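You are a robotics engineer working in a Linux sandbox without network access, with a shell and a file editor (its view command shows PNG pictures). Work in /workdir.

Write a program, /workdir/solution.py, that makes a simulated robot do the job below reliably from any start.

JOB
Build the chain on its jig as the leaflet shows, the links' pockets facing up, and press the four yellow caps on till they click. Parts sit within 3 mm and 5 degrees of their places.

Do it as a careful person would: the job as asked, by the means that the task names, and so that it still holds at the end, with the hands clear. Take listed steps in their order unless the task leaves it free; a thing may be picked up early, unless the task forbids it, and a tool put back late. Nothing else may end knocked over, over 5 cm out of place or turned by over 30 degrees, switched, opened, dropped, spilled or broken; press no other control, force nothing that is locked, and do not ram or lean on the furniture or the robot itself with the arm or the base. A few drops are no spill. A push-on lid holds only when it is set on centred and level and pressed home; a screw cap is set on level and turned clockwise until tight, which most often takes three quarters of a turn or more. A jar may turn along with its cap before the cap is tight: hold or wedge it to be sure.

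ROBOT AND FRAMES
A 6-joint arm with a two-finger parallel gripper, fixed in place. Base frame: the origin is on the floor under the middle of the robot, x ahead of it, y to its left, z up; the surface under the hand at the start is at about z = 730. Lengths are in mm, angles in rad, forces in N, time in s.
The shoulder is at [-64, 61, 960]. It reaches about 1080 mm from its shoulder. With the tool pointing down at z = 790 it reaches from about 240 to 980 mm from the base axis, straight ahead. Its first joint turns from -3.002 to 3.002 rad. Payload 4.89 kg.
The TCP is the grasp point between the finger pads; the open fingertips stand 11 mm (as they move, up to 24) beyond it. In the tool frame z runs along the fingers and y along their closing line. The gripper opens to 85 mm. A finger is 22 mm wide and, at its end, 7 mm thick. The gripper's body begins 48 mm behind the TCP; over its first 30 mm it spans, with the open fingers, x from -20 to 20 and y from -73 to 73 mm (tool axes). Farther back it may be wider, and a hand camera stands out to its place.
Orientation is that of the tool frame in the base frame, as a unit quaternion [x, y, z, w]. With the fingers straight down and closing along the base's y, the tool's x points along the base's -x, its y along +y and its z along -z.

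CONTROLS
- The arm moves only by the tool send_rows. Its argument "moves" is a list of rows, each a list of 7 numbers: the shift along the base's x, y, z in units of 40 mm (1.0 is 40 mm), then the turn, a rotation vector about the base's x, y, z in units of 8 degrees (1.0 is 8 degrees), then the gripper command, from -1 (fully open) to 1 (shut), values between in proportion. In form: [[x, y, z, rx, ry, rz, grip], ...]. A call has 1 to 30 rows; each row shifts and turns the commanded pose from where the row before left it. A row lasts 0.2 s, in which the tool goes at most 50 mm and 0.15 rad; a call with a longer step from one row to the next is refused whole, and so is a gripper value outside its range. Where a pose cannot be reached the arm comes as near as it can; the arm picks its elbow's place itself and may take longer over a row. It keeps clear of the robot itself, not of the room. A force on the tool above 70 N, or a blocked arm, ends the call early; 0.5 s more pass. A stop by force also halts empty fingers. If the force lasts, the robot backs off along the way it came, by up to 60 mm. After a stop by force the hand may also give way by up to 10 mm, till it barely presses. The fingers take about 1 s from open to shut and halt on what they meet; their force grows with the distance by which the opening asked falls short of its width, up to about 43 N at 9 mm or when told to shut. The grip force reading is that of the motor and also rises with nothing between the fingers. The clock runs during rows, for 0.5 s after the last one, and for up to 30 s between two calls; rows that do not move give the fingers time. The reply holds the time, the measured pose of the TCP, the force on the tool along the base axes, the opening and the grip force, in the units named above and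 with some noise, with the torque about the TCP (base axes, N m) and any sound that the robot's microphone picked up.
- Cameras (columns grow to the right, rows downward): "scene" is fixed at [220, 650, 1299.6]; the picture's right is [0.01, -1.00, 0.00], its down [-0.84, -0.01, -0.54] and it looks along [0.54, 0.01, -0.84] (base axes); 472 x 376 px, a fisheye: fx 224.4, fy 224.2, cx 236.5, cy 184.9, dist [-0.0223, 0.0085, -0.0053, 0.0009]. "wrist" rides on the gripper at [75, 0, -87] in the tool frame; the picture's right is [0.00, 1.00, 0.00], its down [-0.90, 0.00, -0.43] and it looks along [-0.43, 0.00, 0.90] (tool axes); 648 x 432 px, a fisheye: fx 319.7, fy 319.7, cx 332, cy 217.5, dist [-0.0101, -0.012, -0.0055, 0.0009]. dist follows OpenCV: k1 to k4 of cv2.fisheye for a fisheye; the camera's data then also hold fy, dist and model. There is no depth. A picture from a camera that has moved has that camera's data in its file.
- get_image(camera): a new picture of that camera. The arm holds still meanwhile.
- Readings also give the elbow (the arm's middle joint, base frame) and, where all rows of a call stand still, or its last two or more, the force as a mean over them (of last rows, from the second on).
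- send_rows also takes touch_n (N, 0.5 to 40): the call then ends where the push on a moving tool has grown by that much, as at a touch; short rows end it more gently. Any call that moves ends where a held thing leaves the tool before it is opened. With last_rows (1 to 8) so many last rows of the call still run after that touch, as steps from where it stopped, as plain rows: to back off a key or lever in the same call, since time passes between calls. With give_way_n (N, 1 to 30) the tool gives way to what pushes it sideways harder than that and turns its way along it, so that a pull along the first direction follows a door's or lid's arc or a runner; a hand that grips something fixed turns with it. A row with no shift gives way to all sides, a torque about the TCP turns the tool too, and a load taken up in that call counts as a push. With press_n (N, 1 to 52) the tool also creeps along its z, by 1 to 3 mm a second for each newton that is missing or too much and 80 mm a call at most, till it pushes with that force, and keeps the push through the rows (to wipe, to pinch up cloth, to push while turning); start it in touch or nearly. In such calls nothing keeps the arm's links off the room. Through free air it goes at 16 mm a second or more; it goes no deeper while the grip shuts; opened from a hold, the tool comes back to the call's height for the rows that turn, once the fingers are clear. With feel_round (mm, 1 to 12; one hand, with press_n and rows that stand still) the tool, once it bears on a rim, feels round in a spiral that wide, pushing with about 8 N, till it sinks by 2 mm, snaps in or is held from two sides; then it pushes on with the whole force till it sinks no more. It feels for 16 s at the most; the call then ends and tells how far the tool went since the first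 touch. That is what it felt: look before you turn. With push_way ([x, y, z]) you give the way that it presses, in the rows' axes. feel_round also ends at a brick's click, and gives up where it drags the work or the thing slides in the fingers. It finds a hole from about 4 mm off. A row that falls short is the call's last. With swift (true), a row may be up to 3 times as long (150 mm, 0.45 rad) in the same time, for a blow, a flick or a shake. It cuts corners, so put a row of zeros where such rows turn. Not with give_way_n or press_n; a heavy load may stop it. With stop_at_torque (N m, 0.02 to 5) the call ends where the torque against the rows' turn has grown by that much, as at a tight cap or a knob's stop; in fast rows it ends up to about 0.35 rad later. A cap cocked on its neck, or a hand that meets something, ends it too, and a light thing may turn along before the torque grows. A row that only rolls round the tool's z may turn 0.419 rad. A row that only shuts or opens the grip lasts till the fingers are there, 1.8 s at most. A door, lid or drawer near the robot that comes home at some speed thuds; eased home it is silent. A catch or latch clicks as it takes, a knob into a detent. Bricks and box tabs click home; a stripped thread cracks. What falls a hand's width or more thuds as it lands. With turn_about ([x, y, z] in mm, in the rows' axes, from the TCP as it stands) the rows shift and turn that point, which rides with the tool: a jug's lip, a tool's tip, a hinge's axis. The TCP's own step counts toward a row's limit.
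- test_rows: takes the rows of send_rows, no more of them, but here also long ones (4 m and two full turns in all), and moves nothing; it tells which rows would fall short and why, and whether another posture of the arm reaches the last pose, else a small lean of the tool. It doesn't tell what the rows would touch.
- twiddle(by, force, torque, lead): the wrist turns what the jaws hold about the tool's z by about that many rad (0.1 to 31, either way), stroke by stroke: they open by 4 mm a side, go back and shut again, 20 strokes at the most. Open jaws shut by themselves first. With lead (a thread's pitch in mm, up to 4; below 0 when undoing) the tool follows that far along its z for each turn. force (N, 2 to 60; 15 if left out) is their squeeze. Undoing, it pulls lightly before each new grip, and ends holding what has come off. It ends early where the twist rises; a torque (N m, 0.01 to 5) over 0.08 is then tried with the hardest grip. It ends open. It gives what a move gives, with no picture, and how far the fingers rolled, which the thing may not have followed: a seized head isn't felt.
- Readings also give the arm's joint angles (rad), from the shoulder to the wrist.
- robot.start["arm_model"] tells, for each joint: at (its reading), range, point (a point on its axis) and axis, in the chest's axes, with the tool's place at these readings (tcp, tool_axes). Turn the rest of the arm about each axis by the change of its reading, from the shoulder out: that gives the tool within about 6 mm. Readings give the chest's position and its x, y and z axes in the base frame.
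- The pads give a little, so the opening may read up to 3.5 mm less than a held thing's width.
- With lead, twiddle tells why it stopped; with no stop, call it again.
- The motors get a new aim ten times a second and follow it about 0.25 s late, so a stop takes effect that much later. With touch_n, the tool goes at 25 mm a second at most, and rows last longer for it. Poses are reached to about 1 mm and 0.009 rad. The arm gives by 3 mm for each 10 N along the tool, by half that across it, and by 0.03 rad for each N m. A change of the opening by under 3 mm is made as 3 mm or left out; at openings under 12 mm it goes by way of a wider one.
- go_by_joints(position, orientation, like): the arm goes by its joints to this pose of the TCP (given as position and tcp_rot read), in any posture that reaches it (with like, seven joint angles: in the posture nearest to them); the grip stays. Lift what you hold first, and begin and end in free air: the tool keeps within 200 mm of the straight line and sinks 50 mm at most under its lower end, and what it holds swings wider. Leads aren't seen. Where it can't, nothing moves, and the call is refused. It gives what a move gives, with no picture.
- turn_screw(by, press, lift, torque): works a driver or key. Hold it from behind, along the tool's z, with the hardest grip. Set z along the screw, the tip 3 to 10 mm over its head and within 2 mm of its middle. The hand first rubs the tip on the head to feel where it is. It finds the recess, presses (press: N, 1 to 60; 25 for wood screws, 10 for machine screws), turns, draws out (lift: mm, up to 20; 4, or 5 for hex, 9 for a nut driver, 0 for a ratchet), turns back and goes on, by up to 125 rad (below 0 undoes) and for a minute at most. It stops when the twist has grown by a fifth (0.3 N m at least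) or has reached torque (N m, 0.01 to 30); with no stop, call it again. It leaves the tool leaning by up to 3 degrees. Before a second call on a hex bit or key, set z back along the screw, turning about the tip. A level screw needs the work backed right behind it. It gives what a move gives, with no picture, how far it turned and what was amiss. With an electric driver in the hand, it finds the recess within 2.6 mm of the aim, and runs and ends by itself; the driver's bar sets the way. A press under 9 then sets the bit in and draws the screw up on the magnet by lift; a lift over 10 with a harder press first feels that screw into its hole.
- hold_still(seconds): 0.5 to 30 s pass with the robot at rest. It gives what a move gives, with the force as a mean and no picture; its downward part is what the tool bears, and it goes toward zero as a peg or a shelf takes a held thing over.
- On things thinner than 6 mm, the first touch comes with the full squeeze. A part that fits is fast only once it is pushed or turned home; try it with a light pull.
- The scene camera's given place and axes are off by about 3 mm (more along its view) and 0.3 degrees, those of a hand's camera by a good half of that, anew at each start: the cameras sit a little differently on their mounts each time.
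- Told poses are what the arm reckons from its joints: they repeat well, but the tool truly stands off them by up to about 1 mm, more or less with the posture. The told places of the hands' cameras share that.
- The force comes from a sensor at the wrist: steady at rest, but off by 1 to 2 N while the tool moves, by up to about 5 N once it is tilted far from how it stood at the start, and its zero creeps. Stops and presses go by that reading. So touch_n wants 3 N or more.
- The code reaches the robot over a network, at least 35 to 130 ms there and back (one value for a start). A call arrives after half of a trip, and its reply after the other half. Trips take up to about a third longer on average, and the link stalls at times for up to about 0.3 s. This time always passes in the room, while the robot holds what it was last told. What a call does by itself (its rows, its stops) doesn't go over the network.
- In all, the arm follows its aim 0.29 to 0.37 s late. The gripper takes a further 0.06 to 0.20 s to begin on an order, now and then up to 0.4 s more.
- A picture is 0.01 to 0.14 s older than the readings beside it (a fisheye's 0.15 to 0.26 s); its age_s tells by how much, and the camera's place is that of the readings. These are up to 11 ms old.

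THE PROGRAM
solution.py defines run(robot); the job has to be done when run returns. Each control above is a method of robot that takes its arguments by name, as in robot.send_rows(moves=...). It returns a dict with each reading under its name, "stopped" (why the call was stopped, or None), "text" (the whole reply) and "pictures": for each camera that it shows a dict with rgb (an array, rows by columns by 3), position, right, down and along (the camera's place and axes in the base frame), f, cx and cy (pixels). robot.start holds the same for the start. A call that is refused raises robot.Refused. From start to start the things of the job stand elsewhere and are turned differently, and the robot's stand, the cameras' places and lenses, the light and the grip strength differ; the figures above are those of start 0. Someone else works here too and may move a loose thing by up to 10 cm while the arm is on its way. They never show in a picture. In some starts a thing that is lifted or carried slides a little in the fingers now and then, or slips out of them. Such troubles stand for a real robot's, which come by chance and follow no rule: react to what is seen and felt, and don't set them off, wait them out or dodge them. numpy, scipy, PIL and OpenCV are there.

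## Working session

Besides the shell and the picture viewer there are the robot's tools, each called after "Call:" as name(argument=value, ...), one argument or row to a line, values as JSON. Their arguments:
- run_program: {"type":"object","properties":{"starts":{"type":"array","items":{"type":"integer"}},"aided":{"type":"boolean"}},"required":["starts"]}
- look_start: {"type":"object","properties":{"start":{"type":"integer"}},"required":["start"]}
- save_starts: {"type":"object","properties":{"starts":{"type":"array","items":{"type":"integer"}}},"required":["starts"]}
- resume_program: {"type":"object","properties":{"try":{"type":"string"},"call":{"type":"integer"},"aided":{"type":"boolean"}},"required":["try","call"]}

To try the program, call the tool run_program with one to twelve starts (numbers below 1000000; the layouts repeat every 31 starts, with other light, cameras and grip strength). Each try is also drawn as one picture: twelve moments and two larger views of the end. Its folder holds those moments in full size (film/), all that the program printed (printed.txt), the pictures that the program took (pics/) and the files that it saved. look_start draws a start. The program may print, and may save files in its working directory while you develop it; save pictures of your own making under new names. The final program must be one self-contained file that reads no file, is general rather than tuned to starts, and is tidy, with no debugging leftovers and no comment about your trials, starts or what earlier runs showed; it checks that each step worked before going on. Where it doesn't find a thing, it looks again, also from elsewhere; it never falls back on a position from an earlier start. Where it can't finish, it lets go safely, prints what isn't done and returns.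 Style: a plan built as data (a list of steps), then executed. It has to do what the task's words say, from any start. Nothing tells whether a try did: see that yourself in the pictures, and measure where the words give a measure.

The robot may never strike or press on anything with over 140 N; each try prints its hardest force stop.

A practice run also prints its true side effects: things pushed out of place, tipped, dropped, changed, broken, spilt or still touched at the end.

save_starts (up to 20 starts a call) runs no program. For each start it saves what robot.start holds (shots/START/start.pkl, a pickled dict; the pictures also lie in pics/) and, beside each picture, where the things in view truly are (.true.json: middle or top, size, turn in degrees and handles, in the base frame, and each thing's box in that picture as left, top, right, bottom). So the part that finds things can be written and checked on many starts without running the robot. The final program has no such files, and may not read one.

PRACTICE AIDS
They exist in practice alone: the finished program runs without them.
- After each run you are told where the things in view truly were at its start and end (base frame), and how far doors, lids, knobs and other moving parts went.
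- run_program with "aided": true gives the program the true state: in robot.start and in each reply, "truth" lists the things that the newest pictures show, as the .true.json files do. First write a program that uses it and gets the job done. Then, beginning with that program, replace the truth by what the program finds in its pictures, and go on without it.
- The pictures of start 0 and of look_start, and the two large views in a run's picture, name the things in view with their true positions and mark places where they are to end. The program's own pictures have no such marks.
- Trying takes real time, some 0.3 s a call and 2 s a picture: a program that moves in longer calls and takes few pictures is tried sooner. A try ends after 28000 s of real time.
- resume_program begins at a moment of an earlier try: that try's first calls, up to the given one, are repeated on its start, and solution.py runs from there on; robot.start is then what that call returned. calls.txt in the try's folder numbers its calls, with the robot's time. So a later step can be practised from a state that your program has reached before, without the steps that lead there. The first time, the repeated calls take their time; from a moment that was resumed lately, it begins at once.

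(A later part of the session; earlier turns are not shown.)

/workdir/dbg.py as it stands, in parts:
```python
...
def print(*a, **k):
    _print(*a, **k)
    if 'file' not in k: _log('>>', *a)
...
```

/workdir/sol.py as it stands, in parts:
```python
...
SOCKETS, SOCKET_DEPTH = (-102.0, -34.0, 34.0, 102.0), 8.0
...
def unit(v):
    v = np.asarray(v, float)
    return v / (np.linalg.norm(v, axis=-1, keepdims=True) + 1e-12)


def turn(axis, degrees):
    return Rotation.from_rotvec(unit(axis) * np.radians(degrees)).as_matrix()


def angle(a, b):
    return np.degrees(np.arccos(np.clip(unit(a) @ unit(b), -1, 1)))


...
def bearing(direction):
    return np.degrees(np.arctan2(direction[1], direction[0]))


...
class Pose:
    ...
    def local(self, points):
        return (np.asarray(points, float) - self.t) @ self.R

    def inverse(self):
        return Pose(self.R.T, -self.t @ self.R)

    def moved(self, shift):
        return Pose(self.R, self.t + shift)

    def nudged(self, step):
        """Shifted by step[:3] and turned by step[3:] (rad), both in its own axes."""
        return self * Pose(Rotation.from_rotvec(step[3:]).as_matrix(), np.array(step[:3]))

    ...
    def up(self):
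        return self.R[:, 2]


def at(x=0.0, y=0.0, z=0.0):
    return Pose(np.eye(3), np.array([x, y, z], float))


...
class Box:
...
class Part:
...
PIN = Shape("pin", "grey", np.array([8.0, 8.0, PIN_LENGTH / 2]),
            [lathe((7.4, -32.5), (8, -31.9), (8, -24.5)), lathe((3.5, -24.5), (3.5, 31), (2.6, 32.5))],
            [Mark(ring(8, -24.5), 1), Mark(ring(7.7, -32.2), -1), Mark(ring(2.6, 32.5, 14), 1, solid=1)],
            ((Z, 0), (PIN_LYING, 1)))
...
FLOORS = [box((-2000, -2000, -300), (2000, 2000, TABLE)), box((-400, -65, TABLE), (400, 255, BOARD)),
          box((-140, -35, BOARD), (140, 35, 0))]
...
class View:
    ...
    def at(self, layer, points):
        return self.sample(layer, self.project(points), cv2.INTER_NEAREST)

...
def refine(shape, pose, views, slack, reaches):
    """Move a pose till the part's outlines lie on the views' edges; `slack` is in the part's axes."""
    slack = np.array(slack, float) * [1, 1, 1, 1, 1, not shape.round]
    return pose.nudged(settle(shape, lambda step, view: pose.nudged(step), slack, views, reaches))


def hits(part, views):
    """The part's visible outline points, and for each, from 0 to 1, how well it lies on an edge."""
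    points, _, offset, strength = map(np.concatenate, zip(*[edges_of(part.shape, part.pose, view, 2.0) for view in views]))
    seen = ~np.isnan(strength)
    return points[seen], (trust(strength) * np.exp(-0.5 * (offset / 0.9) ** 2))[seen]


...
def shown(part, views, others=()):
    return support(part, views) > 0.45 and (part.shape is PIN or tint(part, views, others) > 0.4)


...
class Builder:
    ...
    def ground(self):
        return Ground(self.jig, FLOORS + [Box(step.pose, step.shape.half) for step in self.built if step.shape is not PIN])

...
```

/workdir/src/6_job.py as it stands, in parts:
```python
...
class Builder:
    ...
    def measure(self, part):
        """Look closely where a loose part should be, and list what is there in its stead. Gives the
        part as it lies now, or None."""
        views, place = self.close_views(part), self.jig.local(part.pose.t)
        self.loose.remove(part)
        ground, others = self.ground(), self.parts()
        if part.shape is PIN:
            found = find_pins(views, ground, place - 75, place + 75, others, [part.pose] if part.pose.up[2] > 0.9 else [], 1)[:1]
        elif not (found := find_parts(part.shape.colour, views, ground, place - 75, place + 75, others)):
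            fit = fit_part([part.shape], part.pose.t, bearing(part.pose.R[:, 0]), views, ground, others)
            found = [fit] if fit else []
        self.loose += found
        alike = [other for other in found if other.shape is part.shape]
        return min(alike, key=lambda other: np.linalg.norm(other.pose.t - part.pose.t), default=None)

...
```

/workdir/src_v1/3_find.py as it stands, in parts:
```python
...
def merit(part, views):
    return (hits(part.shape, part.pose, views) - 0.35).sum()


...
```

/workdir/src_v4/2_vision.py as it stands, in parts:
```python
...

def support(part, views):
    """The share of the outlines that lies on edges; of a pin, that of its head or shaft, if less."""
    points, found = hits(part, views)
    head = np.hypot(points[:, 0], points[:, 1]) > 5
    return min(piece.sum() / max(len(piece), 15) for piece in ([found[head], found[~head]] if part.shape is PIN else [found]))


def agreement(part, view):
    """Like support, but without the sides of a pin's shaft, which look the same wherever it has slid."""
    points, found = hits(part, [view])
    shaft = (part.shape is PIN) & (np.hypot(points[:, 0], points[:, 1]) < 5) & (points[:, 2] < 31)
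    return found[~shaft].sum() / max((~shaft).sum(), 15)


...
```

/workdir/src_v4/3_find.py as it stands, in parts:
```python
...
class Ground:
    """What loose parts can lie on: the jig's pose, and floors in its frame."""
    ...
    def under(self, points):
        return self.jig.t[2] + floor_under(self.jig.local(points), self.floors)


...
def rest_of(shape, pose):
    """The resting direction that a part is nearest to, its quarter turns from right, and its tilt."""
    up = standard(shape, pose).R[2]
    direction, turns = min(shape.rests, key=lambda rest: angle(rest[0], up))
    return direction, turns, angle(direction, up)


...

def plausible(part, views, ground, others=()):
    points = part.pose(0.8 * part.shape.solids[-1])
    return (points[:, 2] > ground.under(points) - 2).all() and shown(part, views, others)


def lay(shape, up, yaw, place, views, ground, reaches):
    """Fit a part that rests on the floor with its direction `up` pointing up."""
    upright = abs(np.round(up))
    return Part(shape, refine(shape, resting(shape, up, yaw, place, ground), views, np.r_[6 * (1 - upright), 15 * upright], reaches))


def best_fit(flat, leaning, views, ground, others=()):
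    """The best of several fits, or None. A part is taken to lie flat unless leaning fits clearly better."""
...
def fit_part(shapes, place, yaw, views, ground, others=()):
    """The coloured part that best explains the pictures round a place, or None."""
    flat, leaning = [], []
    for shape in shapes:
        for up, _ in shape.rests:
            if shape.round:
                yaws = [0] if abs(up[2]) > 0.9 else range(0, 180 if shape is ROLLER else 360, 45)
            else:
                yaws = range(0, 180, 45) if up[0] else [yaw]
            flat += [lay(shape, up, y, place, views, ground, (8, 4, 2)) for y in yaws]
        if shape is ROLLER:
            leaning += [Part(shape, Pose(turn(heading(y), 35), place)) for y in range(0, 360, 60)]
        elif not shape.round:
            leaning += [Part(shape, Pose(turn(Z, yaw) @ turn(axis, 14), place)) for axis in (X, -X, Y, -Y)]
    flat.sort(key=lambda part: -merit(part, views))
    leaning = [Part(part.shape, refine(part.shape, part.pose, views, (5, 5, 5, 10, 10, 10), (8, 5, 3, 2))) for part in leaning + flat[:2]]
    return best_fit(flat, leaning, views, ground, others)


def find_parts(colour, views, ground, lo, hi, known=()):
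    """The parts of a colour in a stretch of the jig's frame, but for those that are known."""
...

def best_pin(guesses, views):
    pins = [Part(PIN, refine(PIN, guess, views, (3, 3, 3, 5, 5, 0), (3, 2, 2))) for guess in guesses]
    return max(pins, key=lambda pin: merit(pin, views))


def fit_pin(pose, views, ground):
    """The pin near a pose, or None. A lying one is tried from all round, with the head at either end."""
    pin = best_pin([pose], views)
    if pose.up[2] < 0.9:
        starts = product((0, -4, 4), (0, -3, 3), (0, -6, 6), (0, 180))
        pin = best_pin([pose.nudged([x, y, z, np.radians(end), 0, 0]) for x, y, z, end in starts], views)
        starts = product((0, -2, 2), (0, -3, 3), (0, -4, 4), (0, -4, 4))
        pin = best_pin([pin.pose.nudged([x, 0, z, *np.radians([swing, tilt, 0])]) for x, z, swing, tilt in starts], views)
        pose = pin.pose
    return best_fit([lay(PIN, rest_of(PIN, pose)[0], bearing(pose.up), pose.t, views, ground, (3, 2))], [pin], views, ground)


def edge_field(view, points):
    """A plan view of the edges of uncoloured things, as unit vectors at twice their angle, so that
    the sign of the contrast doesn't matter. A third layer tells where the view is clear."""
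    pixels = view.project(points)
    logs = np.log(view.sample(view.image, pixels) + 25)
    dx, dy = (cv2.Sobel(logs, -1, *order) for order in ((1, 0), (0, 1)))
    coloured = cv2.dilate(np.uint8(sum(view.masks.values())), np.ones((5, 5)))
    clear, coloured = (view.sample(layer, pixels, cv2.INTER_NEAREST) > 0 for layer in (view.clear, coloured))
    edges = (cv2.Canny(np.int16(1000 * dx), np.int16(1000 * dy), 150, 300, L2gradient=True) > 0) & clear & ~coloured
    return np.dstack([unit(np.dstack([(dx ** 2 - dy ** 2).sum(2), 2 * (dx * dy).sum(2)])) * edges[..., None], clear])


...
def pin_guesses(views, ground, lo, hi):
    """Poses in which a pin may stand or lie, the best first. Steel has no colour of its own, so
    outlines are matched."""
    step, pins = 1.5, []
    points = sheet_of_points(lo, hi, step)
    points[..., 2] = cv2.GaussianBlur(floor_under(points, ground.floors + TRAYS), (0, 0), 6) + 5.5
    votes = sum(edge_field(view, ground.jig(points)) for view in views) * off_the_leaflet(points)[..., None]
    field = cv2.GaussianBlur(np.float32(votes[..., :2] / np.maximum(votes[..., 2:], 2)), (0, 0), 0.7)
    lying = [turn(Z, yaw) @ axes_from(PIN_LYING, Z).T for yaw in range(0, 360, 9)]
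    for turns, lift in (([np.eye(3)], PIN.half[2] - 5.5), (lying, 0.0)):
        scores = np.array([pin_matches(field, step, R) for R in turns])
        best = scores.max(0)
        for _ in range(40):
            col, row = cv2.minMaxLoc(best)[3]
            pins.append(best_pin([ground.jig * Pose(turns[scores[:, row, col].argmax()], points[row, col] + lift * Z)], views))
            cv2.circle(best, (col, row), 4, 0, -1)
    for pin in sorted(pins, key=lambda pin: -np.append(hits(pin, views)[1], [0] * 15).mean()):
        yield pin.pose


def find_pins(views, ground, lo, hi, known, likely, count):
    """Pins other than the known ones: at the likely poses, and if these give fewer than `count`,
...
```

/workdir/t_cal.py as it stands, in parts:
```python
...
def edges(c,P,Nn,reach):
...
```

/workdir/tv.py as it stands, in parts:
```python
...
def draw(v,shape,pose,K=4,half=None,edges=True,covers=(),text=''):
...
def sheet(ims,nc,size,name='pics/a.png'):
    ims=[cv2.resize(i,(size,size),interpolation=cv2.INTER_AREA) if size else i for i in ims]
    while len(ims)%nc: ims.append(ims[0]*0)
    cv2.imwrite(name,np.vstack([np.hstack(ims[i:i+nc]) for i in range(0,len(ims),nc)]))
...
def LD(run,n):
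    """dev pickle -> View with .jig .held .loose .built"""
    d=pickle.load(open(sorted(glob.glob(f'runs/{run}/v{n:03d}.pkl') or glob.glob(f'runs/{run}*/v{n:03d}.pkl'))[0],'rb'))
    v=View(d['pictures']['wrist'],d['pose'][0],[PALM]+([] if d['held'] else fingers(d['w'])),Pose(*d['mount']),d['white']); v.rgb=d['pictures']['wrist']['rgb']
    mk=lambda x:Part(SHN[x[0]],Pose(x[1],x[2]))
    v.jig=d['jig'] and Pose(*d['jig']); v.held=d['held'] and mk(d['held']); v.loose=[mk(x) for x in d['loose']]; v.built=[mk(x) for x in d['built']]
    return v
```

View /workdir/pics/a.png

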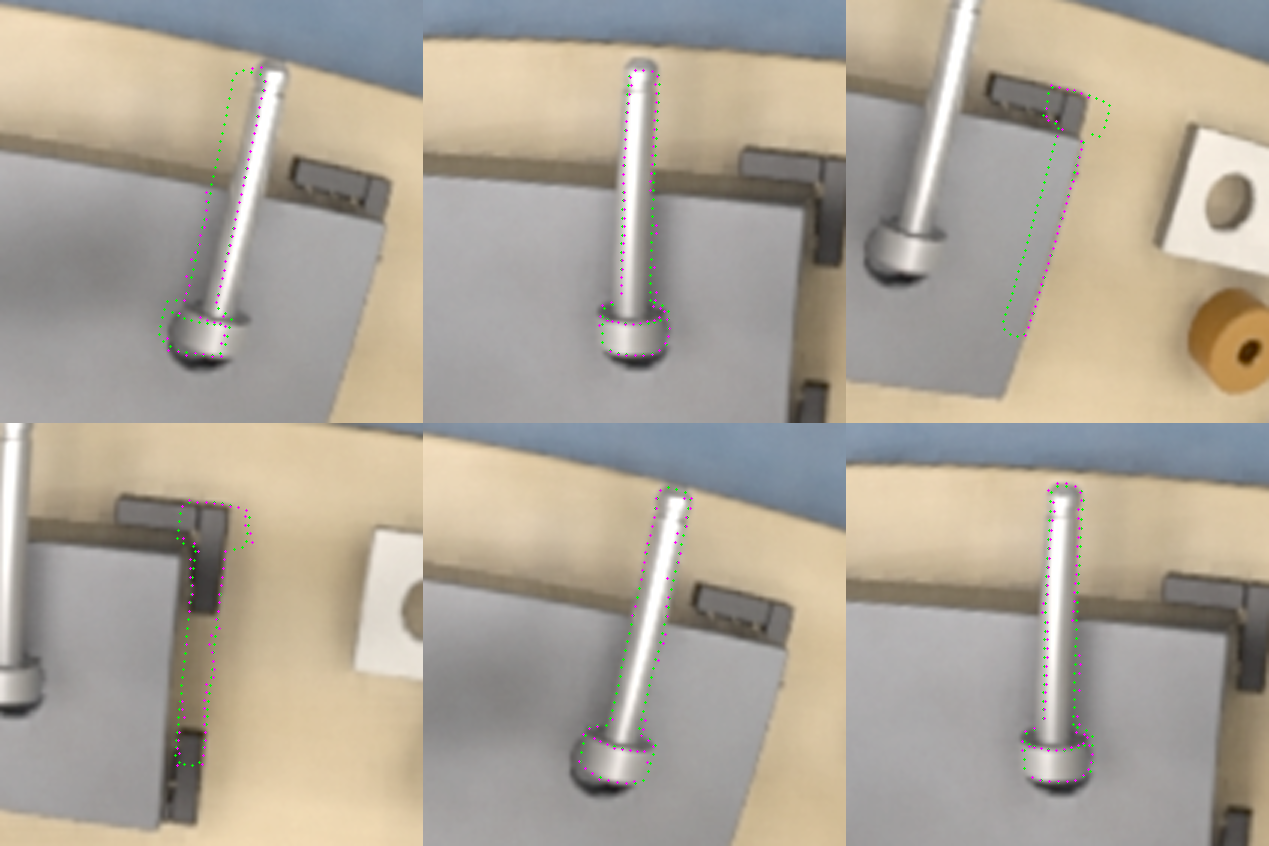

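```bash
cd /workdir && ls t_*.py; cat t_pin.py | head -40; cat t_stray.py | head -40; grep -c 'measure pin.*T[4-9][0-9]' runs/01[1-7]*/log.txt; grep 'measure False' runs/01[2-7]*/log.txt | cut -c1-120
```

```text
t_an.py
t_cal.py
t_crop.py
t_dim.py
t_dim2.py
t_find.py
t_h2.py
t_hand.py
t_hang.py
t_hang2.py
t_map.py
t_p2.py
t_pin.py
t_pin2.py
t_plan.py
t_pocket.py
t_stray.py
t_w.py
from tv import *
import time,sys,sol
np.set_printoptions(precision=1,suppress=True,linewidth=200)
for r in sys.argv[1:]:
    T=[t for t in pickle.load(open(f'runs/{r}/truth.pk','rb')) if t['name']=='chain pin']
    close=[[LD(r,19+2*i),LD(r,20+2*i)] for i in range(4)]
    for ns in ((7,8,9),(10,11,12),range(13,19)):
        vs=[LD(r,n) for n in ns]; J=vs[0].jig; t0=time.time(); P=find_pins(vs,J,(-540,-280),(540,370),[],[J * at(x, y, BOARD + PIN.half[2]) for x, y in HOLDERS],4); print(r,ns,round(time.time()-t0,1),len(P),[round(support(p,vs),2).item() for p in P])
        for p in P:
            if p.pose.up[2]>0.999: continue
            i=int(np.argmin([np.linalg.norm(p.pose.t-t['centre']) for t in T])); t=T[i]
            print(f"    {J.local(p.pose.t)} T{angle(p.pose.up,Z):.0f} y{bearing(p.pose.up):.0f} sup {support(p,vs):.2f}",p.pose.t-t['centre'] if ns[0]>7 else '')
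    for t,vs in zip(T,close):
        if not t['tilt']: continue
        c=J.local(t['centre'])[:2]+(7,-6); t0=time.time(); P=find_pins(vs,J,c-70,c+70,[],[],1)
        print('  close',round(time.time()-t0,1),t['tilt'],[f"{q.pose.t-t['centre']} T{angle(q.pose.up,Z):.0f} y{bearing(q.pose.up):.0f} {support(q,vs):.2f}" for q in P])
import glob,re,numpy as np
for d in sorted(glob.glob('runs/01[2-9]_*')+glob.glob('runs/02*')):
    for l in open(d+'/log.txt'):
        if l.startswith('  = survey'):
            for m in re.finditer(r'([a-z ]+)\[(.*?)\]T(\d+)',l):
                p=np.array(m.group(2).split(),float)
                if abs(p[0])<165 and abs(p[1])<55: print(d[5:],m.group(0))
runs/011_start12/log.txt:0
runs/011_start19/log.txt:0
runs/011_start3/log.txt:0
runs/012_start1/log.txt:0
runs/012_start11/log.txt:2
runs/013_start0/log.txt:0
runs/013_start13/log.txt:0
runs/013_start17/log.txt:0
runs/013_start24/log.txt:2
runs/013_start29/log.txt:0
runs/013_start30/log.txt:0
runs/014_start16/log.txt:4
runs/014_start18/log.txt:2
runs/014_start21/log.txt:1
runs/014_start26/log.txt:0
runs/014_start4/log.txt:2
runs/014_start7/log.txt:7
runs/015_start10/log.txt:0
runs/015_start14/log.txt:0
runs/015_start8/log.txt:0
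runs/016_start15/log.txt:2
runs/016_start20/log.txt:0
runs/016_start22/log.txt:1
runs/016_start24/log.txt:0
runs/016_start5/log.txt:0
runs/016_start6/log.txt:4
runs/017_start20/log.txt:0
runs/017_start22/log.txt:0
runs/017_start23/log.txt:0
runs/017_start24/log.txt:11
runs/017_start5/log.txt:1
runs/017_start6/log.txt:0
runs/014_start16/log.txt:  = measure False pin[180.6 120.1 -15.3]T90
runs/014_start18/log.txt:  = measure False pin[-138.    38.9  -10.9]T84
runs/014_start21/log.txt:  = measure False pin[-143.6   -8.     0.5]T91
runs/014_start7/log.txt:  = measure False pin[216.5 -10.6 -15.9]T101
runs/014_start7/log.txt:  = measure False pin[-143.3   -7.8   -0.1]T92
runs/014_start7/log.txt:  = measure False pin[-144.9   10.   -20.4]T90
runs/014_start7/log.txt:  = measure False pin[217.3 -10.4 -12.5]T92
runs/014_start7/log.txt:  = measure False pin[403.7 -15.7 -23. ]T88
runs/016_start6/log.txt:  = measure False pin[-77.  -10.7   6. ]T95
runs/017_start24/log.txt:  = measure False pin[-103.7  -25.1    3.9]T89
runs/017_start24/log.txt:  = measure False pin[-101.9  -32.3    6. ]T95
runs/017_start24/log.txt:  = measure False pin[-102.9  -32.5    6. ]T95
runs/017_start24/log.txt:  = measure False pin[-103.9  -32.5    3.7]T88
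runs/017_start24/log.txt:  = measure False pin[-100.7  -32.3    5. ]T89
runs/017_start24/log.txt:  = measure False pin[-101.3  -32.3    6. ]T95
runs/017_start24/log.txt:  = measure False pin[-104.   -32.8    4.3]T87
runs/017_start24/log.txt:  = measure False pin[-104.3  -32.1    4.8]T89
runs/017_start5/log.txt:  = measure False blue link[-279.9   79.9   26.5]T90
```

```bash
cd /workdir && cat > t_p3.py <<'EOF'
# all close measurements of lying pins in the logs: redo them
from tv import *
import re,sys,time,sol
from multiprocessing import Pool
np.set_printoptions(precision=1,suppress=True)
cases=[]
for f in sorted(glob.glob('runs/01[2-9]*/log.txt')+glob.glob('runs/02*/log.txt')):
    L=open(f).read().split('\n')
    for i,l in enumerate(L):
        m=re.match(r'  measure pin\[(.*)\]T(\d+)',l)
        if m and int(m.group(2))>20 and 'pic v' in L[i+2] and 'pic v' in L[i+4]:
            cases.append((f.split('/')[1],int(L[i+2].split('v')[-1]),L[i+5].strip()[10:]))
def one(c):
    run,n,old=c; vs=[LD(run,n),LD(run,n+1)]; v=vs[0]; j=v.jig
    prev=[p for p in v.loose if p.shape is PIN and p.pose.up[2]<0.9]
    mid=(vs[0].tool((20,0,112))+vs[1].tool((20,0,112)))/2
    part=min(prev,key=lambda p:np.linalg.norm(p.pose.t-mid)); place=j.local(part.pose.t)
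    g=Ground(j,FLOORS+[Box(j.inverse()*p.pose,p.shape.half) for p in v.built if p.shape is not PIN])
    others=[p for p in v.loose if p is not part]+v.built
    found=find_pins(vs,g,place-75,place+75,others,[],1)[:1]; tag='search'
    if not found:
        tag='fallback'; p=fit_pin(part.pose,vs,g); found=[p] if p else []
    out=f"{run} {n} old {old} | "
    for p in found:
        pts,h=hits(p,vs); head=np.hypot(pts[:,0],pts[:,1])>5
        out+=f"{tag} {j.local(p.pose.t)}T{angle(p.pose.up,Z):.0f} head {h[head].mean():.2f} shaft {h[~head].mean():.2f}"
    return out
cv2.setNumThreads(1)
with Pool(2) as P:
    for o in P.imap(one,cases): print(re.sub(' +',' ',o),flush=True)
EOF
python3 - <<'EOF'
p='/workdir/src/3_find.py'; s=open(p).read()
s=s.replace('''def plausible(part, views, ground, others=()):
    points = part.pose(0.8 * part.shape.solids[-1])
    return (points[:, 2] > ground.under(points) - 2).all() and shown(part, views, others)
''','''def sunk(part, ground):
    """How far a part would be in the floor."""
    points = part.pose(0.8 * part.shape.solids[-1])
    return max((ground.under(points) - points[:, 2]).max(), 0.0)


def plausible(part, views, ground, others=()):
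    return sunk(part, ground) < 2 and shown(part, views, others)
''')
s=s.replace('''def best_pin(guesses, views):
    pins = [Part(PIN, refine(PIN, guess, views, (3, 3, 3, 5, 5, 0), (3, 2, 2))) for guess in guesses]
    return max(pins, key=lambda pin: merit(pin, views))
''','''def best_pin(guesses, views, ground):
    pins = [Part(PIN, refine(PIN, guess, views, (3, 3, 3, 5, 5, 0), (3, 2, 2))) for guess in guesses]
    return max(pins, key=lambda pin: (sunk(pin, ground) < 2, merit(pin, views)))
''')
s=s.replace('''    pin = best_pin([pose], views)
    if pose.up[2] < 0.9:
''','''    pin = best_pin([pose], views, ground)
    if pose.up[2] < 0.9:
        pose = pose.moved(sunk(Part(PIN, pose), ground) * Z)
''')
s=s.replace("for x, y, z, end in starts], views)","for x, y, z, end in starts], views, ground)")
s=s.replace("for x, z, swing, tilt in starts], views)","for x, z, swing, tilt in starts], views, ground)")
s=s.replace("points[row, col] + lift * Z)], views))","points[row, col] + lift * Z)], views, ground))")
open(p,'w').write(s)
EOF
./build.sh dbg.py; OMP_NUM_THREADS=1 OPENBLAS_NUM_THREADS=1 timeout 570 python3 t_p3.py
```

```text
012_start11 29 old True pin[-254.6 7.5 -15.5]T98 | search [-254.6 7.4 -15.5]T98 head 0.71 shaft 0.82
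012_start11 31 old True pin[222.9 99.3 -18.1]T94 | search [221. 99.9 -18. ]T95 head 0.62 shaft 0.88
013_start24 40 old True pin[356.5 54.6 -17.1]T93 | search [355.9 54.8 -18.1]T95 head 0.87 shaft 0.63
013_start24 48 old True pin[102.5 190.9 -18.2]T94 | search [101.7 191.1 -18. ]T95 head 0.82 shaft 0.84
014_start16 29 old True pin[-73.1 -69.4 -23.9]T99 | search [-101. -70.8 -26.6]T101 head 0.57 shaft 0.50
014_start16 31 old True pin[-104.6 -71.3 -22.1]T88 | search [-104.6 -72.8 -21.9]T103 head 0.71 shaft 0.52
014_start16 40 old True pin[102.1 88.2 -17.1]T95 | search [102.1 87.5 -16.9]T94 head 0.58 shaft 0.74
014_start16 42 old False pin[180.6 120.1 -15.3]T90 | search [180.2 121.8 -22.7]T91 head 0.48 shaft 0.66
014_start16 47 old True pin[178.7 122.3 -18. ]T94 | search [180.5 121.7 -23.1]T90 head 0.52 shaft 0.64
014_start18 18 old False pin[-138. 38.9 -10.9]T84 | 
014_start18 46 old True pin[-102.7 89.9 -18.1]T94 | search [-102.7 87.8 -18. ]T95 head 0.63 shaft 0.78
014_start21 17 old False pin[-143.6 -8. 0.5]T91 | 
014_start4 45 old True pin[-102.9 86.8 -16.9]T91 | search [-102.9 84.4 -18. ]T95 head 0.66 shaft 0.64
014_start4 47 old True pin[200.1 120.8 -17.2]T93 | search [202.7 120.2 -17.1]T94 head 0.53 shaft 0.82
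014_start7 38 old True pin[103.2 -31.6 3.1]T87 | search [103.2 -31.3 3.6]T89 head 0.82 shaft 0.56
014_start7 44 old True pin[ 91.7 -90. -24.1]T87 | search [ 91.8 -90.6 -23.8]T83 head 0.84 shaft 0.59
014_start7 46 old True pin[-161.9 139.3 -18. ]T94 | search [-159.7 139.6 -18. ]T95 head 0.61 shaft 0.65
014_start7 117 old False pin[216.5 -10.6 -15.9]T101 | 
014_start7 139 old False pin[-143.3 -7.8 -0.1]T92 | 
014_start7 157 old False pin[-144.9 10. -20.4]T90 | search [-143.8 -11. -0.1]T87 head 0.45 shaft 0.59
014_start7 163 old False pin[217.3 -10.4 -12.5]T92 | 
014_start7 205 old False pin[403.7 -15.7 -23. ]T88 | 
016_start15 20 old True pin[-97.7 -33.7 3.6]T99 | search [-97.7 -33.8 3.9]T98 head 0.78 shaft 0.62
016_start15 39 old True pin[ 34.1 -29.7 3.4]T88 | search [ 34.2 -29.8 3.5]T88 head 0.83 shaft 0.54
016_start22 36 old True pin[131.7 -1.6 1.1]T92 | search [131.6 -1.8 1.7]T91 head 0.72 shaft 0.67
016_start6 23 old False pin[-77. -10.7 6. ]T95 | 
016_start6 28 old True pin[-76.8 -13.6 8.2]T96 | search [-83.2 -16.6 7.4]T96 head 0.45 shaft 0.59
016_start6 66 old True pin[-75.6 2.5 6.2]T91 | search [-77.2 -0.9 2.5]T89 head 0.63 shaft 0.61
016_start6 73 old True pin[ 18.6 118.3 -18. ]T95 | search [ 18.6 118.3 -18. ]T95 head 0.62 shaft 0.57
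017_start24 20 old False pin[-103.7 -25.1 3.9]T89 | search [-104.1 -33.6 6.2]T90 head 0.52 shaft 0.53
017_start24 47 old False pin[-101.9 -32.3 6. ]T95 | search [-104.1 -33.5 6.5]T88 head 0.49 shaft 0.55
017_start24 96 old False pin[-102.9 -32.5 6. ]T95 | search [-100.7 -32.4 3.8]T96 head 0.55 shaft 0.48
017_start24 112 old False pin[-103.9 -32.5 3.7]T88 | search [-105.6 -31.9 3.3]T95 head 0.46 shaft 0.51
017_start24 117 old False pin[-100.7 -32.3 5. ]T89 | search [-104.4 -34.2 7.6]T89 head 0.56 shaft 0.50
017_start24 141 old False pin[-101.3 -32.3 6. ]T95 | fallback [-103.5 -31.7 2.1]T92 head 0.75 shaft 0.48
017_start24 157 old False pin[-104. -32.8 4.3]T87 | search [-105.1 -34.2 6.6]T92 head 0.53 shaft 0.50
017_start24 162 old False pin[-104.3 -32.1 4.8]T89 | fallback [-103.6 -32.1 2.7]T91 head 0.75 shaft 0.46
017_start24 175 old True pin[-103.7 -31.9 2.4]T91 | search [-103.6 -31.8 2.4]T91 head 0.84 shaft 0.51
017_start24 215 old True pin[-33.5 89.1 -16.8]T95 | search [-33.5 89.1 -16.8]T95 head 0.52 shaft 0.77
017_start24 217 old True pin[-80. 119.8 -18. ]T95 | search [-79.7 121.6 -22.4]T89 head 0.53 shaft 0.75
017_start5 21 old True pin[-102.5 -31.8 3. ]T91 | search [-102.5 -31.9 3.2]T91 head 0.75 shaft 0.62
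```

```bash
cd /workdir && python3 - <<'EOF'
p='/workdir/src/3_find.py'; s=open(p).read()
old=s[s.index("def sunk("):s.index("def plausible(")]
s=s.replace(old,'''def sunk(part, ground):
    """How far a part would be in the floor. Only a pin's head may be, in a socket."""
    points = part.pose(0.8 * part.shape.solids[-1])
    depth = (ground.under(points) - points[:, 2]).max()
    if part.shape is PIN:
        head = part.pose(PIN.solids[0])
        x, y, _ = ground.jig.local(head.mean(0))
        if np.hypot(np.subtract(SOCKETS, x), y).min() > 9:
            depth = max(depth, ground.under(head.mean(0)) - head[:, 2].min())
    return max(depth, 0.0)


''')
old=s[s.index("def fit_pin("):s.index("def edge_field(")]
s=s.replace(old,'''def fit_pin(pose, views, ground):
    """The pin near a pose, or None. A lying one is tried from all round, with the head at either end."""
    pin, poses = best_pin([pose], views, ground), [pose]
    if pose.up[2] < 0.9:
        starts = product((0, -4, 4, 8), (0, -3, 3), (0, -6, 6), (0, 180))
        pin = best_pin([pose.nudged([x, y, z, np.radians(end), 0, 0]) for x, y, z, end in starts], views, ground)
        starts = product((0, -2, 2), (0, -1.5, 1.5), (0, -3, 3), (0, -4, 4), (0, -4, 4))
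        pin = best_pin([pin.pose.nudged([x, y, z, *np.radians([swing, tilt, 0])]) for x, y, z, swing, tilt in starts], views, ground)
        poses = [pin.pose * at(0, y, z) for y, z in product((0, -2, 2), (0, -3, 3))]
    flat = [lay(PIN, rest_of(PIN, pose)[0], bearing(pose.up), pose.t, views, ground, (3, 2)) for pose in poses]
    return best_fit(flat, [pin], views, ground)


''')
open(p,'w').write(s)
EOF
./build.sh dbg.py; OMP_NUM_THREADS=1 OPENBLAS_NUM_THREADS=1 timeout 575 python3 t_p3.py
```

```text
012_start11 29 old True pin[-254.6 7.5 -15.5]T98 | search [-254.6 7.4 -15.5]T98 head 0.71 shaft 0.82
012_start11 31 old True pin[222.9 99.3 -18.1]T94 | search [221. 99.9 -18. ]T95 head 0.63 shaft 0.89
013_start24 40 old True pin[356.5 54.6 -17.1]T93 | search [356.3 54.7 -17. ]T94 head 0.85 shaft 0.77
013_start24 48 old True pin[102.5 190.9 -18.2]T94 | search [101.7 191.1 -18. ]T95 head 0.82 shaft 0.84
014_start16 29 old True pin[-73.1 -69.4 -23.9]T99 | search [-104.3 -72.5 -23.4]T105 head 0.65 shaft 0.51
014_start16 31 old True pin[-104.6 -71.3 -22.1]T88 | search [-104.9 -73.4 -20.5]T100 head 0.71 shaft 0.51
014_start16 40 old True pin[102.1 88.2 -17.1]T95 | search [102.1 87.5 -16.9]T94 head 0.58 shaft 0.74
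014_start16 42 old False pin[180.6 120.1 -15.3]T90 | search [180.2 120. -17.5]T94 head 0.55 shaft 0.67
014_start16 47 old True pin[178.7 122.3 -18. ]T94 | search [180.7 119.9 -18.2]T95 head 0.53 shaft 0.69
014_start18 18 old False pin[-138. 38.9 -10.9]T84 | 
014_start18 46 old True pin[-102.7 89.9 -18.1]T94 | search [-102.7 87.8 -18. ]T95 head 0.62 shaft 0.79
014_start21 17 old False pin[-143.6 -8. 0.5]T91 | 
014_start4 45 old True pin[-102.9 86.8 -16.9]T91 | search [-102.9 84.4 -18. ]T95 head 0.66 shaft 0.64
014_start4 47 old True pin[200.1 120.8 -17.2]T93 | search [202.7 120.2 -17.1]T94 head 0.53 shaft 0.82
014_start7 38 old True pin[103.2 -31.6 3.1]T87 | search [103.2 -31.1 3.1]T89 head 0.83 shaft 0.56
014_start7 44 old True pin[ 91.7 -90. -24.1]T87 | search [ 91.8 -90.6 -24.1]T83 head 0.84 shaft 0.60
014_start7 46 old True pin[-161.9 139.3 -18. ]T94 | search [-159.7 140.3 -18. ]T95 head 0.62 shaft 0.51
014_start7 117 old False pin[216.5 -10.6 -15.9]T101 | 
014_start7 139 old False pin[-143.3 -7.8 -0.1]T92 | 
014_start7 157 old False pin[-144.9 10. -20.4]T90 | 
014_start7 163 old False pin[217.3 -10.4 -12.5]T92 | 
014_start7 205 old False pin[403.7 -15.7 -23. ]T88 | 
016_start15 20 old True pin[-97.7 -33.7 3.6]T99 | search [-97.7 -33.7 3.6]T99 head 0.78 shaft 0.60
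016_start15 39 old True pin[ 34.1 -29.7 3.4]T88 | search [ 34.2 -29.7 3.4]T89 head 0.84 shaft 0.54
016_start22 36 old True pin[131.7 -1.6 1.1]T92 | search [131.6 -1.8 1.7]T91 head 0.72 shaft 0.68
016_start6 23 old False pin[-77. -10.7 6. ]T95 | fallback [-76.7 -14. 9.1]T97 head 0.59 shaft 0.51
016_start6 28 old True pin[-76.8 -13.6 8.2]T96 | search [-83.2 -16.6 7.2]T95 head 0.46 shaft 0.60
016_start6 66 old True pin[-75.6 2.5 6.2]T91 | search [-77.3 -0.9 2.4]T89 head 0.63 shaft 0.61
016_start6 73 old True pin[ 18.6 118.3 -18. ]T95 | search [ 18.6 118.3 -18. ]T95 head 0.62 shaft 0.57
017_start24 20 old False pin[-103.7 -25.1 3.9]T89 | search [-102.6 -32. 2.4]T89 head 0.74 shaft 0.45
017_start24 47 old False pin[-101.9 -32.3 6. ]T95 | search [-102.7 -31.8 2.8]T90 head 0.74 shaft 0.47
017_start24 96 old False pin[-102.9 -32.5 6. ]T95 | search [-103.3 -31.7 2. ]T92 head 0.74 shaft 0.46
017_start24 112 old False pin[-103.9 -32.5 3.7]T88 | search [-102.8 -32.2 4. ]T89 head 0.78 shaft 0.47
```

```bash
cd /workdir && python3 - <<'EOF'
p='/workdir/src/3_find.py'; s=open(p).read()
old=s[s.index("        starts = product((0, -2, 2), (0, -1.5, 1.5)"):s.index("        poses = [pin.pose * at(0, y, z)")]
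s=s.replace(old,'''        across = [(x, y, 0, 0, 0, 0) for x, y in product((0, -2, 2), (0, -1.5, 1.5))]
        along = [(0, 0, z, swing, tilt, 0) for z, swing, tilt in product((0, -3, 3), (0, -0.07, 0.07), (0, -0.07, 0.07))]
        for steps in (across, along) * 2:
            pin = best_pin(map(pin.pose.nudged, steps), views, ground)
''')
open(p,'w').write(s)
p='/workdir/src/2_vision.py'; s=open(p).read()
old=s[s.index("def support("):s.index("def agreement(")]
s=s.replace(old,'''def support(part, views):
    """The share of the outlines that lies on edges. A pin needs both its head and its shaft, whose
    edges are fainter."""
    points, found = hits(part, views)
    head = np.hypot(points[:, 0], points[:, 1]) > 5
    return min(piece.sum() / max(len(piece), 15) for piece in ([found[head], 1.15 * found[~head]] if part.shape is PIN else [found]))


''')
open(p,'w').write(s)
p='/workdir/src/6_job.py'; s=open(p).read()
s=s.replace('''            found = find_pins(views, ground, place - 75, place + 75, others, [part.pose] if part.pose.up[2] > 0.9 else [], 1)[:1]
''','''            fits = [fit_pin(part.pose, views, ground)]
            if not fits[0] or part.pose.up[2] < 0.9:
                fits += find_pins(views, ground, place - 75, place + 75, others, [], 1)
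            found = sorted(filter(None, fits), key=lambda pin: -merit(pin, views))[:1]
''')
open(p,'w').write(s)
p='/workdir/t_p3.py'; s=open(p).read()
old=s[s.index("    found=find_pins"):s.index("    out=f")]
s=s.replace(old,'''    fits=[fit_pin(part.pose,vs,g)]+find_pins(vs,g,place-75,place+75,others,[],1)
    found=sorted(filter(None,fits),key=lambda pin:-merit(pin,vs))[:1]; tag=found and ('prior' if found[0] is fits[0] else 'search')
''')
open(p,'w').write(s)
EOF
./build.sh dbg.py; OMP_NUM_THREADS=1 OPENBLAS_NUM_THREADS=1 python3 t_p3.py > p3.out 2>&1; cat p3.out
```

```text
012_start11 29 old True pin[-254.6 7.5 -15.5]T98 | prior [-254.6 7.4 -15.5]T98 head 0.70 shaft 0.82
012_start11 31 old True pin[222.9 99.3 -18.1]T94 | prior [221. 99.9 -18. ]T95 head 0.62 shaft 0.89
013_start24 40 old True pin[356.5 54.6 -17.1]T93 | prior [356.4 54.7 -17. ]T94 head 0.84 shaft 0.78
013_start24 48 old True pin[102.5 190.9 -18.2]T94 | search [101.7 191.1 -18. ]T95 head 0.82 shaft 0.84
014_start16 29 old True pin[-73.1 -69.4 -23.9]T99 | search [-104.3 -72.4 -23.5]T105 head 0.65 shaft 0.52
014_start16 31 old True pin[-104.6 -71.3 -22.1]T88 | search [-104.7 -72.9 -21.8]T103 head 0.70 shaft 0.53
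014_start16 40 old True pin[102.1 88.2 -17.1]T95 | search [102.1 87.6 -17. ]T94 head 0.57 shaft 0.74
014_start16 42 old False pin[180.6 120.1 -15.3]T90 | search [180.3 120. -17.4]T94 head 0.51 shaft 0.65
014_start16 47 old True pin[178.7 122.3 -18. ]T94 | search [180.5 120. -18. ]T95 head 0.55 shaft 0.69
014_start18 18 old False pin[-138. 38.9 -10.9]T84 | 
014_start18 46 old True pin[-102.7 89.9 -18.1]T94 | search [-102.7 87.8 -18. ]T95 head 0.62 shaft 0.79
014_start21 17 old False pin[-143.6 -8. 0.5]T91 | 
014_start4 45 old True pin[-102.9 86.8 -16.9]T91 | prior [-102.9 84.4 -18. ]T95 head 0.68 shaft 0.65
014_start4 47 old True pin[200.1 120.8 -17.2]T93 | search [202.6 120.2 -17.1]T93 head 0.55 shaft 0.83
014_start7 38 old True pin[103.2 -31.6 3.1]T87 | search [103.2 -31.2 3.3]T89 head 0.82 shaft 0.57
014_start7 44 old True pin[ 91.7 -90. -24.1]T87 | prior [ 91.9 -90.6 -23.8]T83 head 0.85 shaft 0.60
014_start7 46 old True pin[-161.9 139.3 -18. ]T94 | prior [-159.7 139.6 -18. ]T95 head 0.62 shaft 0.63
014_start7 117 old False pin[216.5 -10.6 -15.9]T101 | 
014_start7 139 old False pin[-143.3 -7.8 -0.1]T92 | 
014_start7 157 old False pin[-144.9 10. -20.4]T90 | 
014_start7 163 old False pin[217.3 -10.4 -12.5]T92 | 
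014_start7 205 old False pin[403.7 -15.7 -23. ]T88 | 
016_start15 20 old True pin[-97.7 -33.7 3.6]T99 | prior [-97.7 -33.7 3.7]T98 head 0.78 shaft 0.61
016_start15 39 old True pin[ 34.1 -29.7 3.4]T88 | search [ 34.3 -29.5 2.7]T89 head 0.82 shaft 0.55
016_start22 36 old True pin[131.7 -1.6 1.1]T92 | prior [131.6 -1.8 1.6]T91 head 0.72 shaft 0.67
016_start6 23 old False pin[-77. -10.7 6. ]T95 | prior [-76.7 -13.8 8.8]T97 head 0.58 shaft 0.53
016_start6 28 old True pin[-76.8 -13.6 8.2]T96 | prior [-79.6 -13. 3.6]T96 head 0.72 shaft 0.49
016_start6 66 old True pin[-75.6 2.5 6.2]T91 | prior [-77.3 -0.9 2.4]T89 head 0.63 shaft 0.62
016_start6 73 old True pin[ 18.6 118.3 -18. ]T95 | search [ 18.6 118.3 -18. ]T95 head 0.63 shaft 0.57
017_start24 20 old False pin[-103.7 -25.1 3.9]T89 | search [-104. -33.6 6.2]T90 head 0.51 shaft 0.54
017_start24 47 old False pin[-101.9 -32.3 6. ]T95 | search [-101.6 -30.9 0.5]T91 head 0.71 shaft 0.47
017_start24 96 old False pin[-102.9 -32.5 6. ]T95 | prior [-102.1 -30.8 -0.1]T93 head 0.72 shaft 0.47
017_start24 112 old False pin[-103.9 -32.5 3.7]T88 | prior [-103.1 -31.9 3. ]T92 head 0.75 shaft 0.48
017_start24 117 old False pin[-100.7 -32.3 5. ]T89 | prior [-103.7 -31.9 2.4]T92 head 0.75 shaft 0.49
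017_start24 141 old False pin[-101.3 -32.3 6. ]T95 | prior [-103.4 -31.6 2. ]T91 head 0.74 shaft 0.45
017_start24 157 old False pin[-104. -32.8 4.3]T87 | prior [-103.1 -31.6 2.4]T87 head 0.70 shaft 0.48
017_start24 162 old False pin[-104.3 -32.1 4.8]T89 | search [-103.5 -32.1 2.6]T92 head 0.75 shaft 0.45
017_start24 175 old True pin[-103.7 -31.9 2.4]T91 | search [-103.7 -31.8 2.4]T91 head 0.82 shaft 0.51
017_start24 215 old True pin[-33.5 89.1 -16.8]T95 | search [-33.5 89.3 -17. ]T95 head 0.52 shaft 0.76
017_start24 217 old True pin[-80. 119.8 -18. ]T95 | search [-80. 119.9 -18. ]T95 head 0.70 shaft 0.75
017_start5 21 old True pin[-102.5 -31.8 3. ]T91 | prior [-102.5 -31.7 2.9]T91 head 0.78 shaft 0.60
```

```bash
cd /workdir && cp -r src src_v4b; grep -n '>>\|measure\|survey\|pick\|let_go\|DROP\|drag' runs/017_start5/log.txt | sed -n '/DROP blue/,$p' | sed 's/pin\[[^]]*\]T[0-9]* //g; s/red link\[[^]]*\]T[0-9]* //g; s/roller\[[^]]*\]T[0-9]* //g; s/  */ /g' | cut -c1-190 | head -75
```

```text
748: DROP blue link[68.5 18.8 85. ]T0
751:>> upper blue link onto pins 3 and 4: injected drop
770: = survey 5 blue link[ 71.7 70.8 -16. ]T180 cap[388.8 176.1 -17. ]T0 cap[-60.7 175.8 -17. ]T0 cap[360.7 101.8 -17. ]T0 cap[-136.7 82.3 -17. ]T0
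772: measure blue link[ 71.7 70.8 -16. ]T180
777: = measure True blue link[ 71.3 71.1 -16. ]T180
778: pick pitch 30 roll -82 open 46 tool [44.4 79.4 4.8] held [13.9 0. 32.2] pitch -150.0 roll 0.0 rest (array([-299. , 71.2, 54.1]), 60)
784: = pick [13.6 0. 32.4] pitch -150.0 roll 0.0
787: let_go blue link[-279.9 79.9 26.5]T90
793: measure blue link[-279.9 79.9 26.5]T90
798: = measure False blue link[-279.9 79.9 26.5]T90
805: = survey 4 cap[388.6 175.8 -17. ]T0 cap[-60.8 175.7 -17. ]T0 cap[360.5 101.6 -17. ]T0 cap[-136.6 82.4 -17. ]T0
818: = survey 4 cap[388.4 175.8 -17. ]T0 cap[-60.8 175.6 -17. ]T0 cap[360.1 101.8 -17. ]T0 cap[-136.9 82.6 -17. ]T0
819:>> upper blue link onto pins 3 and 4: no blue link can be seen and reached
838: = survey 5 blue link[-276.3 80.7 26.4]T90 cap[388.5 175.2 -17. ]T0 cap[360.3 101.5 -17. ]T0 cap[-60.8 175.3 -17. ]T0 cap[-136.8 82.2 -17. ]T0
840: measure blue link[-276.3 80.7 26.4]T90
845: = measure True blue link[-276.1 81.1 26. ]T90
846: pick pitch 38 roll -124 open 46 tool [-261. 88.4 34.7] held [-8. 0. 17.2] pitch 52.5 roll -0.0 rest (array([225. , 72.8, 0.8]), 52)
853: = pick [-7.8 -0. 17.7] pitch 52.5 roll -0.0
857: let_go blue link[219.9 80. -15.1]T0
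863: measure blue link[219.9 80. -15.1]T0
868: = measure True blue link[219.8 79.8 -16. ]T0
869: pick pitch 0 roll -61 open 46 tool [219.8 79.8 1.2] held [-0. -0. 17.2] pitch -0.0 roll -0.0 rest None
876: = pick [ 0.3 0. 17.1] pitch -0.0 roll -0.0
884: let_go blue link[68.4 -0.1 39.4]T0
895: measure cap[-136.8 82.2 -17. ]T0
900: = measure True cap[-137. 82.7 -17. ]T0
901: pick pitch 0 roll -2 open 32 tool [-137. 82.7 1.9] held [-0. 0. 18.9] pitch 0.0 roll -0.0 rest None
907: = pick [ 0.5 -0. 19.5] pitch 0.0 roll -0.0
912: DROP cap[-101.5 52. 83.8]T0
915:>> cap onto pin 1: injected drop
934: = survey 4 cap[388.5 176. -17. ]T0 cap[360.5 101.9 -17. ]T0 cap[-61. 175.5 -17. ]T0 cap[-101.4 51.2 -17. ]T0
936: measure cap[-101.4 51.2 -17. ]T0
941: = measure True cap[-101.7 51.4 -17. ]T0
942: pick pitch 0 roll 11 open 25 tool [-100.6 55.3 3.4] held [ 4. 0. 20.4] pitch 0.0 roll 0.0 rest None
948: = pick [ 4.4 0. 20.7] pitch 0.0 roll 0.0
958: let_go cap[-102.1 1.3 51. ]T0
969: measure cap[-61. 175.5 -17. ]T0
974: = measure True cap[-60.8 175.9 -17. ]T0
975: pick pitch 0 roll -6 open 32 tool [-60.8 171.9 1.9] held [-4. 0. 18.9] pitch -0.0 roll -0.0 rest None
981: = pick [-4.5 0. 18.7] pitch -0.0 roll -0.0
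991: let_go cap[-33.3 2.5 52.6]T1
1003: measure cap[360.5 101.9 -17. ]T0
1008: = measure True cap[359.8 101.8 -17. ]T0
1009: pick pitch 8 roll -3 open 32 tool [358.5 99.5 3.3] held [-0. -0. 20.4] pitch -7.5 roll -0.0 rest (array([-202.7, 99.8, 3.3]), 7)
1015: = pick [-0.4 0. 19.8] pitch -7.5 roll -0.0
1018: let_go cap[-199.3 99.9 -16. ]T0
1024: measure cap[-199.3 99.9 -16. ]T0
1029: = measure True cap[-199.3 99.9 -17. ]T0
1030: pick pitch 0 roll 3 open 32 tool [-199.3 99.9 1.9] held [ 0. -0. 18.9] pitch -0.0 roll -0.0 rest None
1036: = pick [ 0.1 0. 18.6] pitch -0.0 roll -0.0
1045: let_go cap[34.1 1.2 56. ]T0
1057: measure cap[388.5 176. -17. ]T0
1062: = measure True cap[387.9 175.8 -17. ]T0
1063: pick pitch 30 roll -2 open 32 tool [386.2 173. 4.7] held [ 8. -0. 20.4] pitch -30.0 roll 0.0 rest (array([222.7, 78.1, 4.7]), 30)
1069: = pick [ 6.3 -0. 20. ] pitch -30.0 roll 0.0
1072: let_go cap[218.7 80.7 -15.7]T0
1078: measure cap[218.7 80.7 -15.7]T0
1083: = measure True cap[219.2 80. -17. ]T0
1084: pick pitch 0 roll 4 open 32 tool [219.2 80. 1.9] held [ 0. -0. 18.9] pitch 0.0 roll 0.0 rest None
1093: = pick [-0.3 0. 19.1] pitch 0.0 roll 0.0
1098: DROP cap[101.9 20.3 83.3]T0
1101:>> cap onto pin 4: injected drop
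1121: = survey 1 cap[101. 100.9 -17. ]T180
1123: measure cap[101. 100.9 -17. ]T180
1128: = measure True cap[100.7 101.2 -17. ]T180
1129: pick pitch 30 roll 80 open 32 tool [ 88.7 101.2 3.7] held [-0. 0. 23.9] pitch 150.0 roll -0.0 rest (array([-218.8, 91.2, -1.3]), 60)
1135: = pick [ 0.1 0. 23.9] pitch 150.0 roll -0.0
1139: let_go cap[-200. 99.8 -13.3]T90
1145: measure cap[-200. 99.8 -13.3]T90
1150: = measure True cap[-201.5 98.4 -15. ]T90
1151: pick pitch 8 roll 60 open 32 tool [-199.4 99.6 3.8] held [ 0. -0. 18.9] pitch -82.5 roll -0.0 rest (array([-202.5, 99.8, 3.8]), 8)
1157: = pick [-0.4 0. 19.1] pitch -82.5 roll -0.0
1160: let_go cap[-200.4 99.6 -14.6]T90
1166: measure cap[-200.4 99.6 -14.6]T90
1171: = measure True cap[-200.6 100.2 -15. ]T90
```

```bash
cd /workdir && sed -n '793,845p' runs/017_start5/log.txt | grep 'pic v' | tr -s ' \n' ' '; echo; grep -n 'measure.* link.*T\(8[0-9]\|9[0-9]\)$' runs/01[2-7]*/log.txt | cut -c1-120
```

```text
 c606 pic v104 c608 pic v105 c610 pic v106 c612 pic v107 c614 pic v108 c616 pic v109 c618 pic v110 c620 pic v111 c622 pic v112 c624 pic v113 c626 pic v114 c630 pic v115 c632 pic v116 c635 pic v117 c637 pic v118 c639 pic v119 c641 pic v120 c643 pic v121 c645 pic v122 
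runs/013_start24/log.txt:617:  measure blue link[-279.   100.2   26.2]T90
runs/013_start24/log.txt:622:  = measure True blue link[-277.7  100.3   26. ]T90
runs/013_start24/log.txt:671:  measure blue link[-279.7  100.2   27.2]T90
runs/013_start24/log.txt:676:  = measure True blue link[-279.5  100.4   26. ]T90
runs/014_start18/log.txt:712:  measure blue link[-279.4  120.6   26.3]T90
runs/014_start18/log.txt:717:  = measure True blue link[-278.7  121.5   24.6]T90
runs/014_start18/log.txt:811:  measure blue link[-259.8  100.1   26.5]T90
runs/014_start18/log.txt:816:  = measure True blue link[-259.1  100.9   26. ]T90
runs/014_start4/log.txt:544:  measure red link[159.4 140.5  27.1]T90
runs/014_start4/log.txt:549:  = measure True red link[160.  142.4  26. ]T90
runs/015_start10/log.txt:585:  measure blue link[279.9  79.9  26. ]T90
runs/015_start10/log.txt:590:  = measure True blue link[279.6  80.2  26. ]T90
runs/015_start10/log.txt:630:  measure blue link[279.7  80.5  26. ]T90
runs/015_start10/log.txt:635:  = measure True blue link[279.8  81.5  26. ]T90
runs/017_start20/log.txt:775:  measure blue link[-220.3  119.6   26.4]T90
runs/017_start20/log.txt:780:  = measure True blue link[-221.   120.7   26. ]T90
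runs/017_start5/log.txt:793:  measure blue link[-279.9   79.9   26.5]T90
runs/017_start5/log.txt:798:  = measure False blue link[-279.9   79.9   26.5]T90
runs/017_start5/log.txt:840:  measure blue link[-276.3   80.7   26.4]T90
runs/017_start5/log.txt:845:  = measure True blue link[-276.1   81.1   26. ]T90
runs/017_start6/log.txt:554:  measure blue link[-259.1  100.4   26.5]T90
runs/017_start6/log.txt:559:  = measure True blue link[-259.2   99.9   26. ]T90
```

```bash
cd /workdir && cat > t_end.py <<'EOF'
from tv import *
import re,time
np.set_printoptions(precision=1,suppress=True)
ims=[]
for f in sorted(glob.glob('runs/01[2-9]*/log.txt')+glob.glob('runs/02*/log.txt')):
    L=open(f).read().split('\n')
    for i,l in enumerate(L):
        if re.match(r'  measure \w+ link.*T(8\d|9\d)$',l):
            run,n=f.split('/')[1],int(L[i+2].split('v')[-1]); vs=[LD(run,n),LD(run,n+1)]; v=vs[0]; j=v.jig
            part=[p for p in v.loose if not p.shape.round and abs(p.pose.up[2])<0.5][0]; place=j.local(part.pose.t)
            g=Ground(j,FLOORS); others=[p for p in v.loose if p is not part]+v.built; t0=time.time()
            found=find_parts(part.shape.colour,vs,g,place-75,place+75,others)
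            base=unit(vs[0].tool.t-vs[1].tool.t); o=f"{run} {n} prior {place} {bearing(part.pose.up):.0f} base.n {abs(base@part.pose.up):.2f} | "
            for p in found:
                q=Part(p.shape,p.pose*Pose(turn(X,180),np.zeros(3)))
                o+=f"{j.local(p.pose.t)} {bearing(p.pose.up):.0f} sup {support(p,vs):.2f} merit {merit(p,vs):.0f} vs {merit(q,vs):.0f}"
            print(o,round(time.time()-t0,1))
            p=found[0] if found else part
            ims+=[draw(v,p.shape,p.pose,K=1.5,half=100,edges=False,text=f"{run[4:]} {n}") for v in vs]
sheet(ims,6,250)
EOF
python3 - <<'EOF'
p='/workdir/src/3_find.py'; s=open(p).read()
s=s.replace("                yaws = range(0, 180, 45) if up[0] else [yaw]\n","                yaws = range(0, 360, 15) if up[0] else [yaw, yaw + 180] if up[1] else [yaw]\n")
open(p,'w').write(s)
EOF
./build.sh dbg.py; python3 t_end.py
```

```text
013_start24 97 prior [-279.   100.2   26.2] 140 base.n 0.28 |  9.9
013_start24 105 prior [-279.7  100.2   27.2] 140 base.n 0.29 |  2.7
014_start18 111 prior [-279.4  120.6   26.3] -20 base.n 0.22 |  9.9
014_start18 124 prior [-259.8  100.1   26.5] -20 base.n 0.22 |  9.7
014_start4 81 prior [159.4 140.5  27.1] 100 base.n 0.77 |  9.3
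015_start10 57 prior [279.9  79.9  26. ] 100 base.n 0.95 |  2.5
015_start10 61 prior [279.7  80.5  26. ] 100 base.n 0.96 |  1.7
017_start20 99 prior [-220.3  119.6   26.4] 140 base.n 0.96 |  1.7
017_start5 104 prior [-279.9   79.9   26.5] -20 base.n 0.97 |  9.6
017_start5 121 prior [-276.3   80.7   26.4] 160 base.n 0.96 |  2.5
017_start6 82 prior [-259.1  100.4   26.5] -20 base.n 0.71 |  2.5
```

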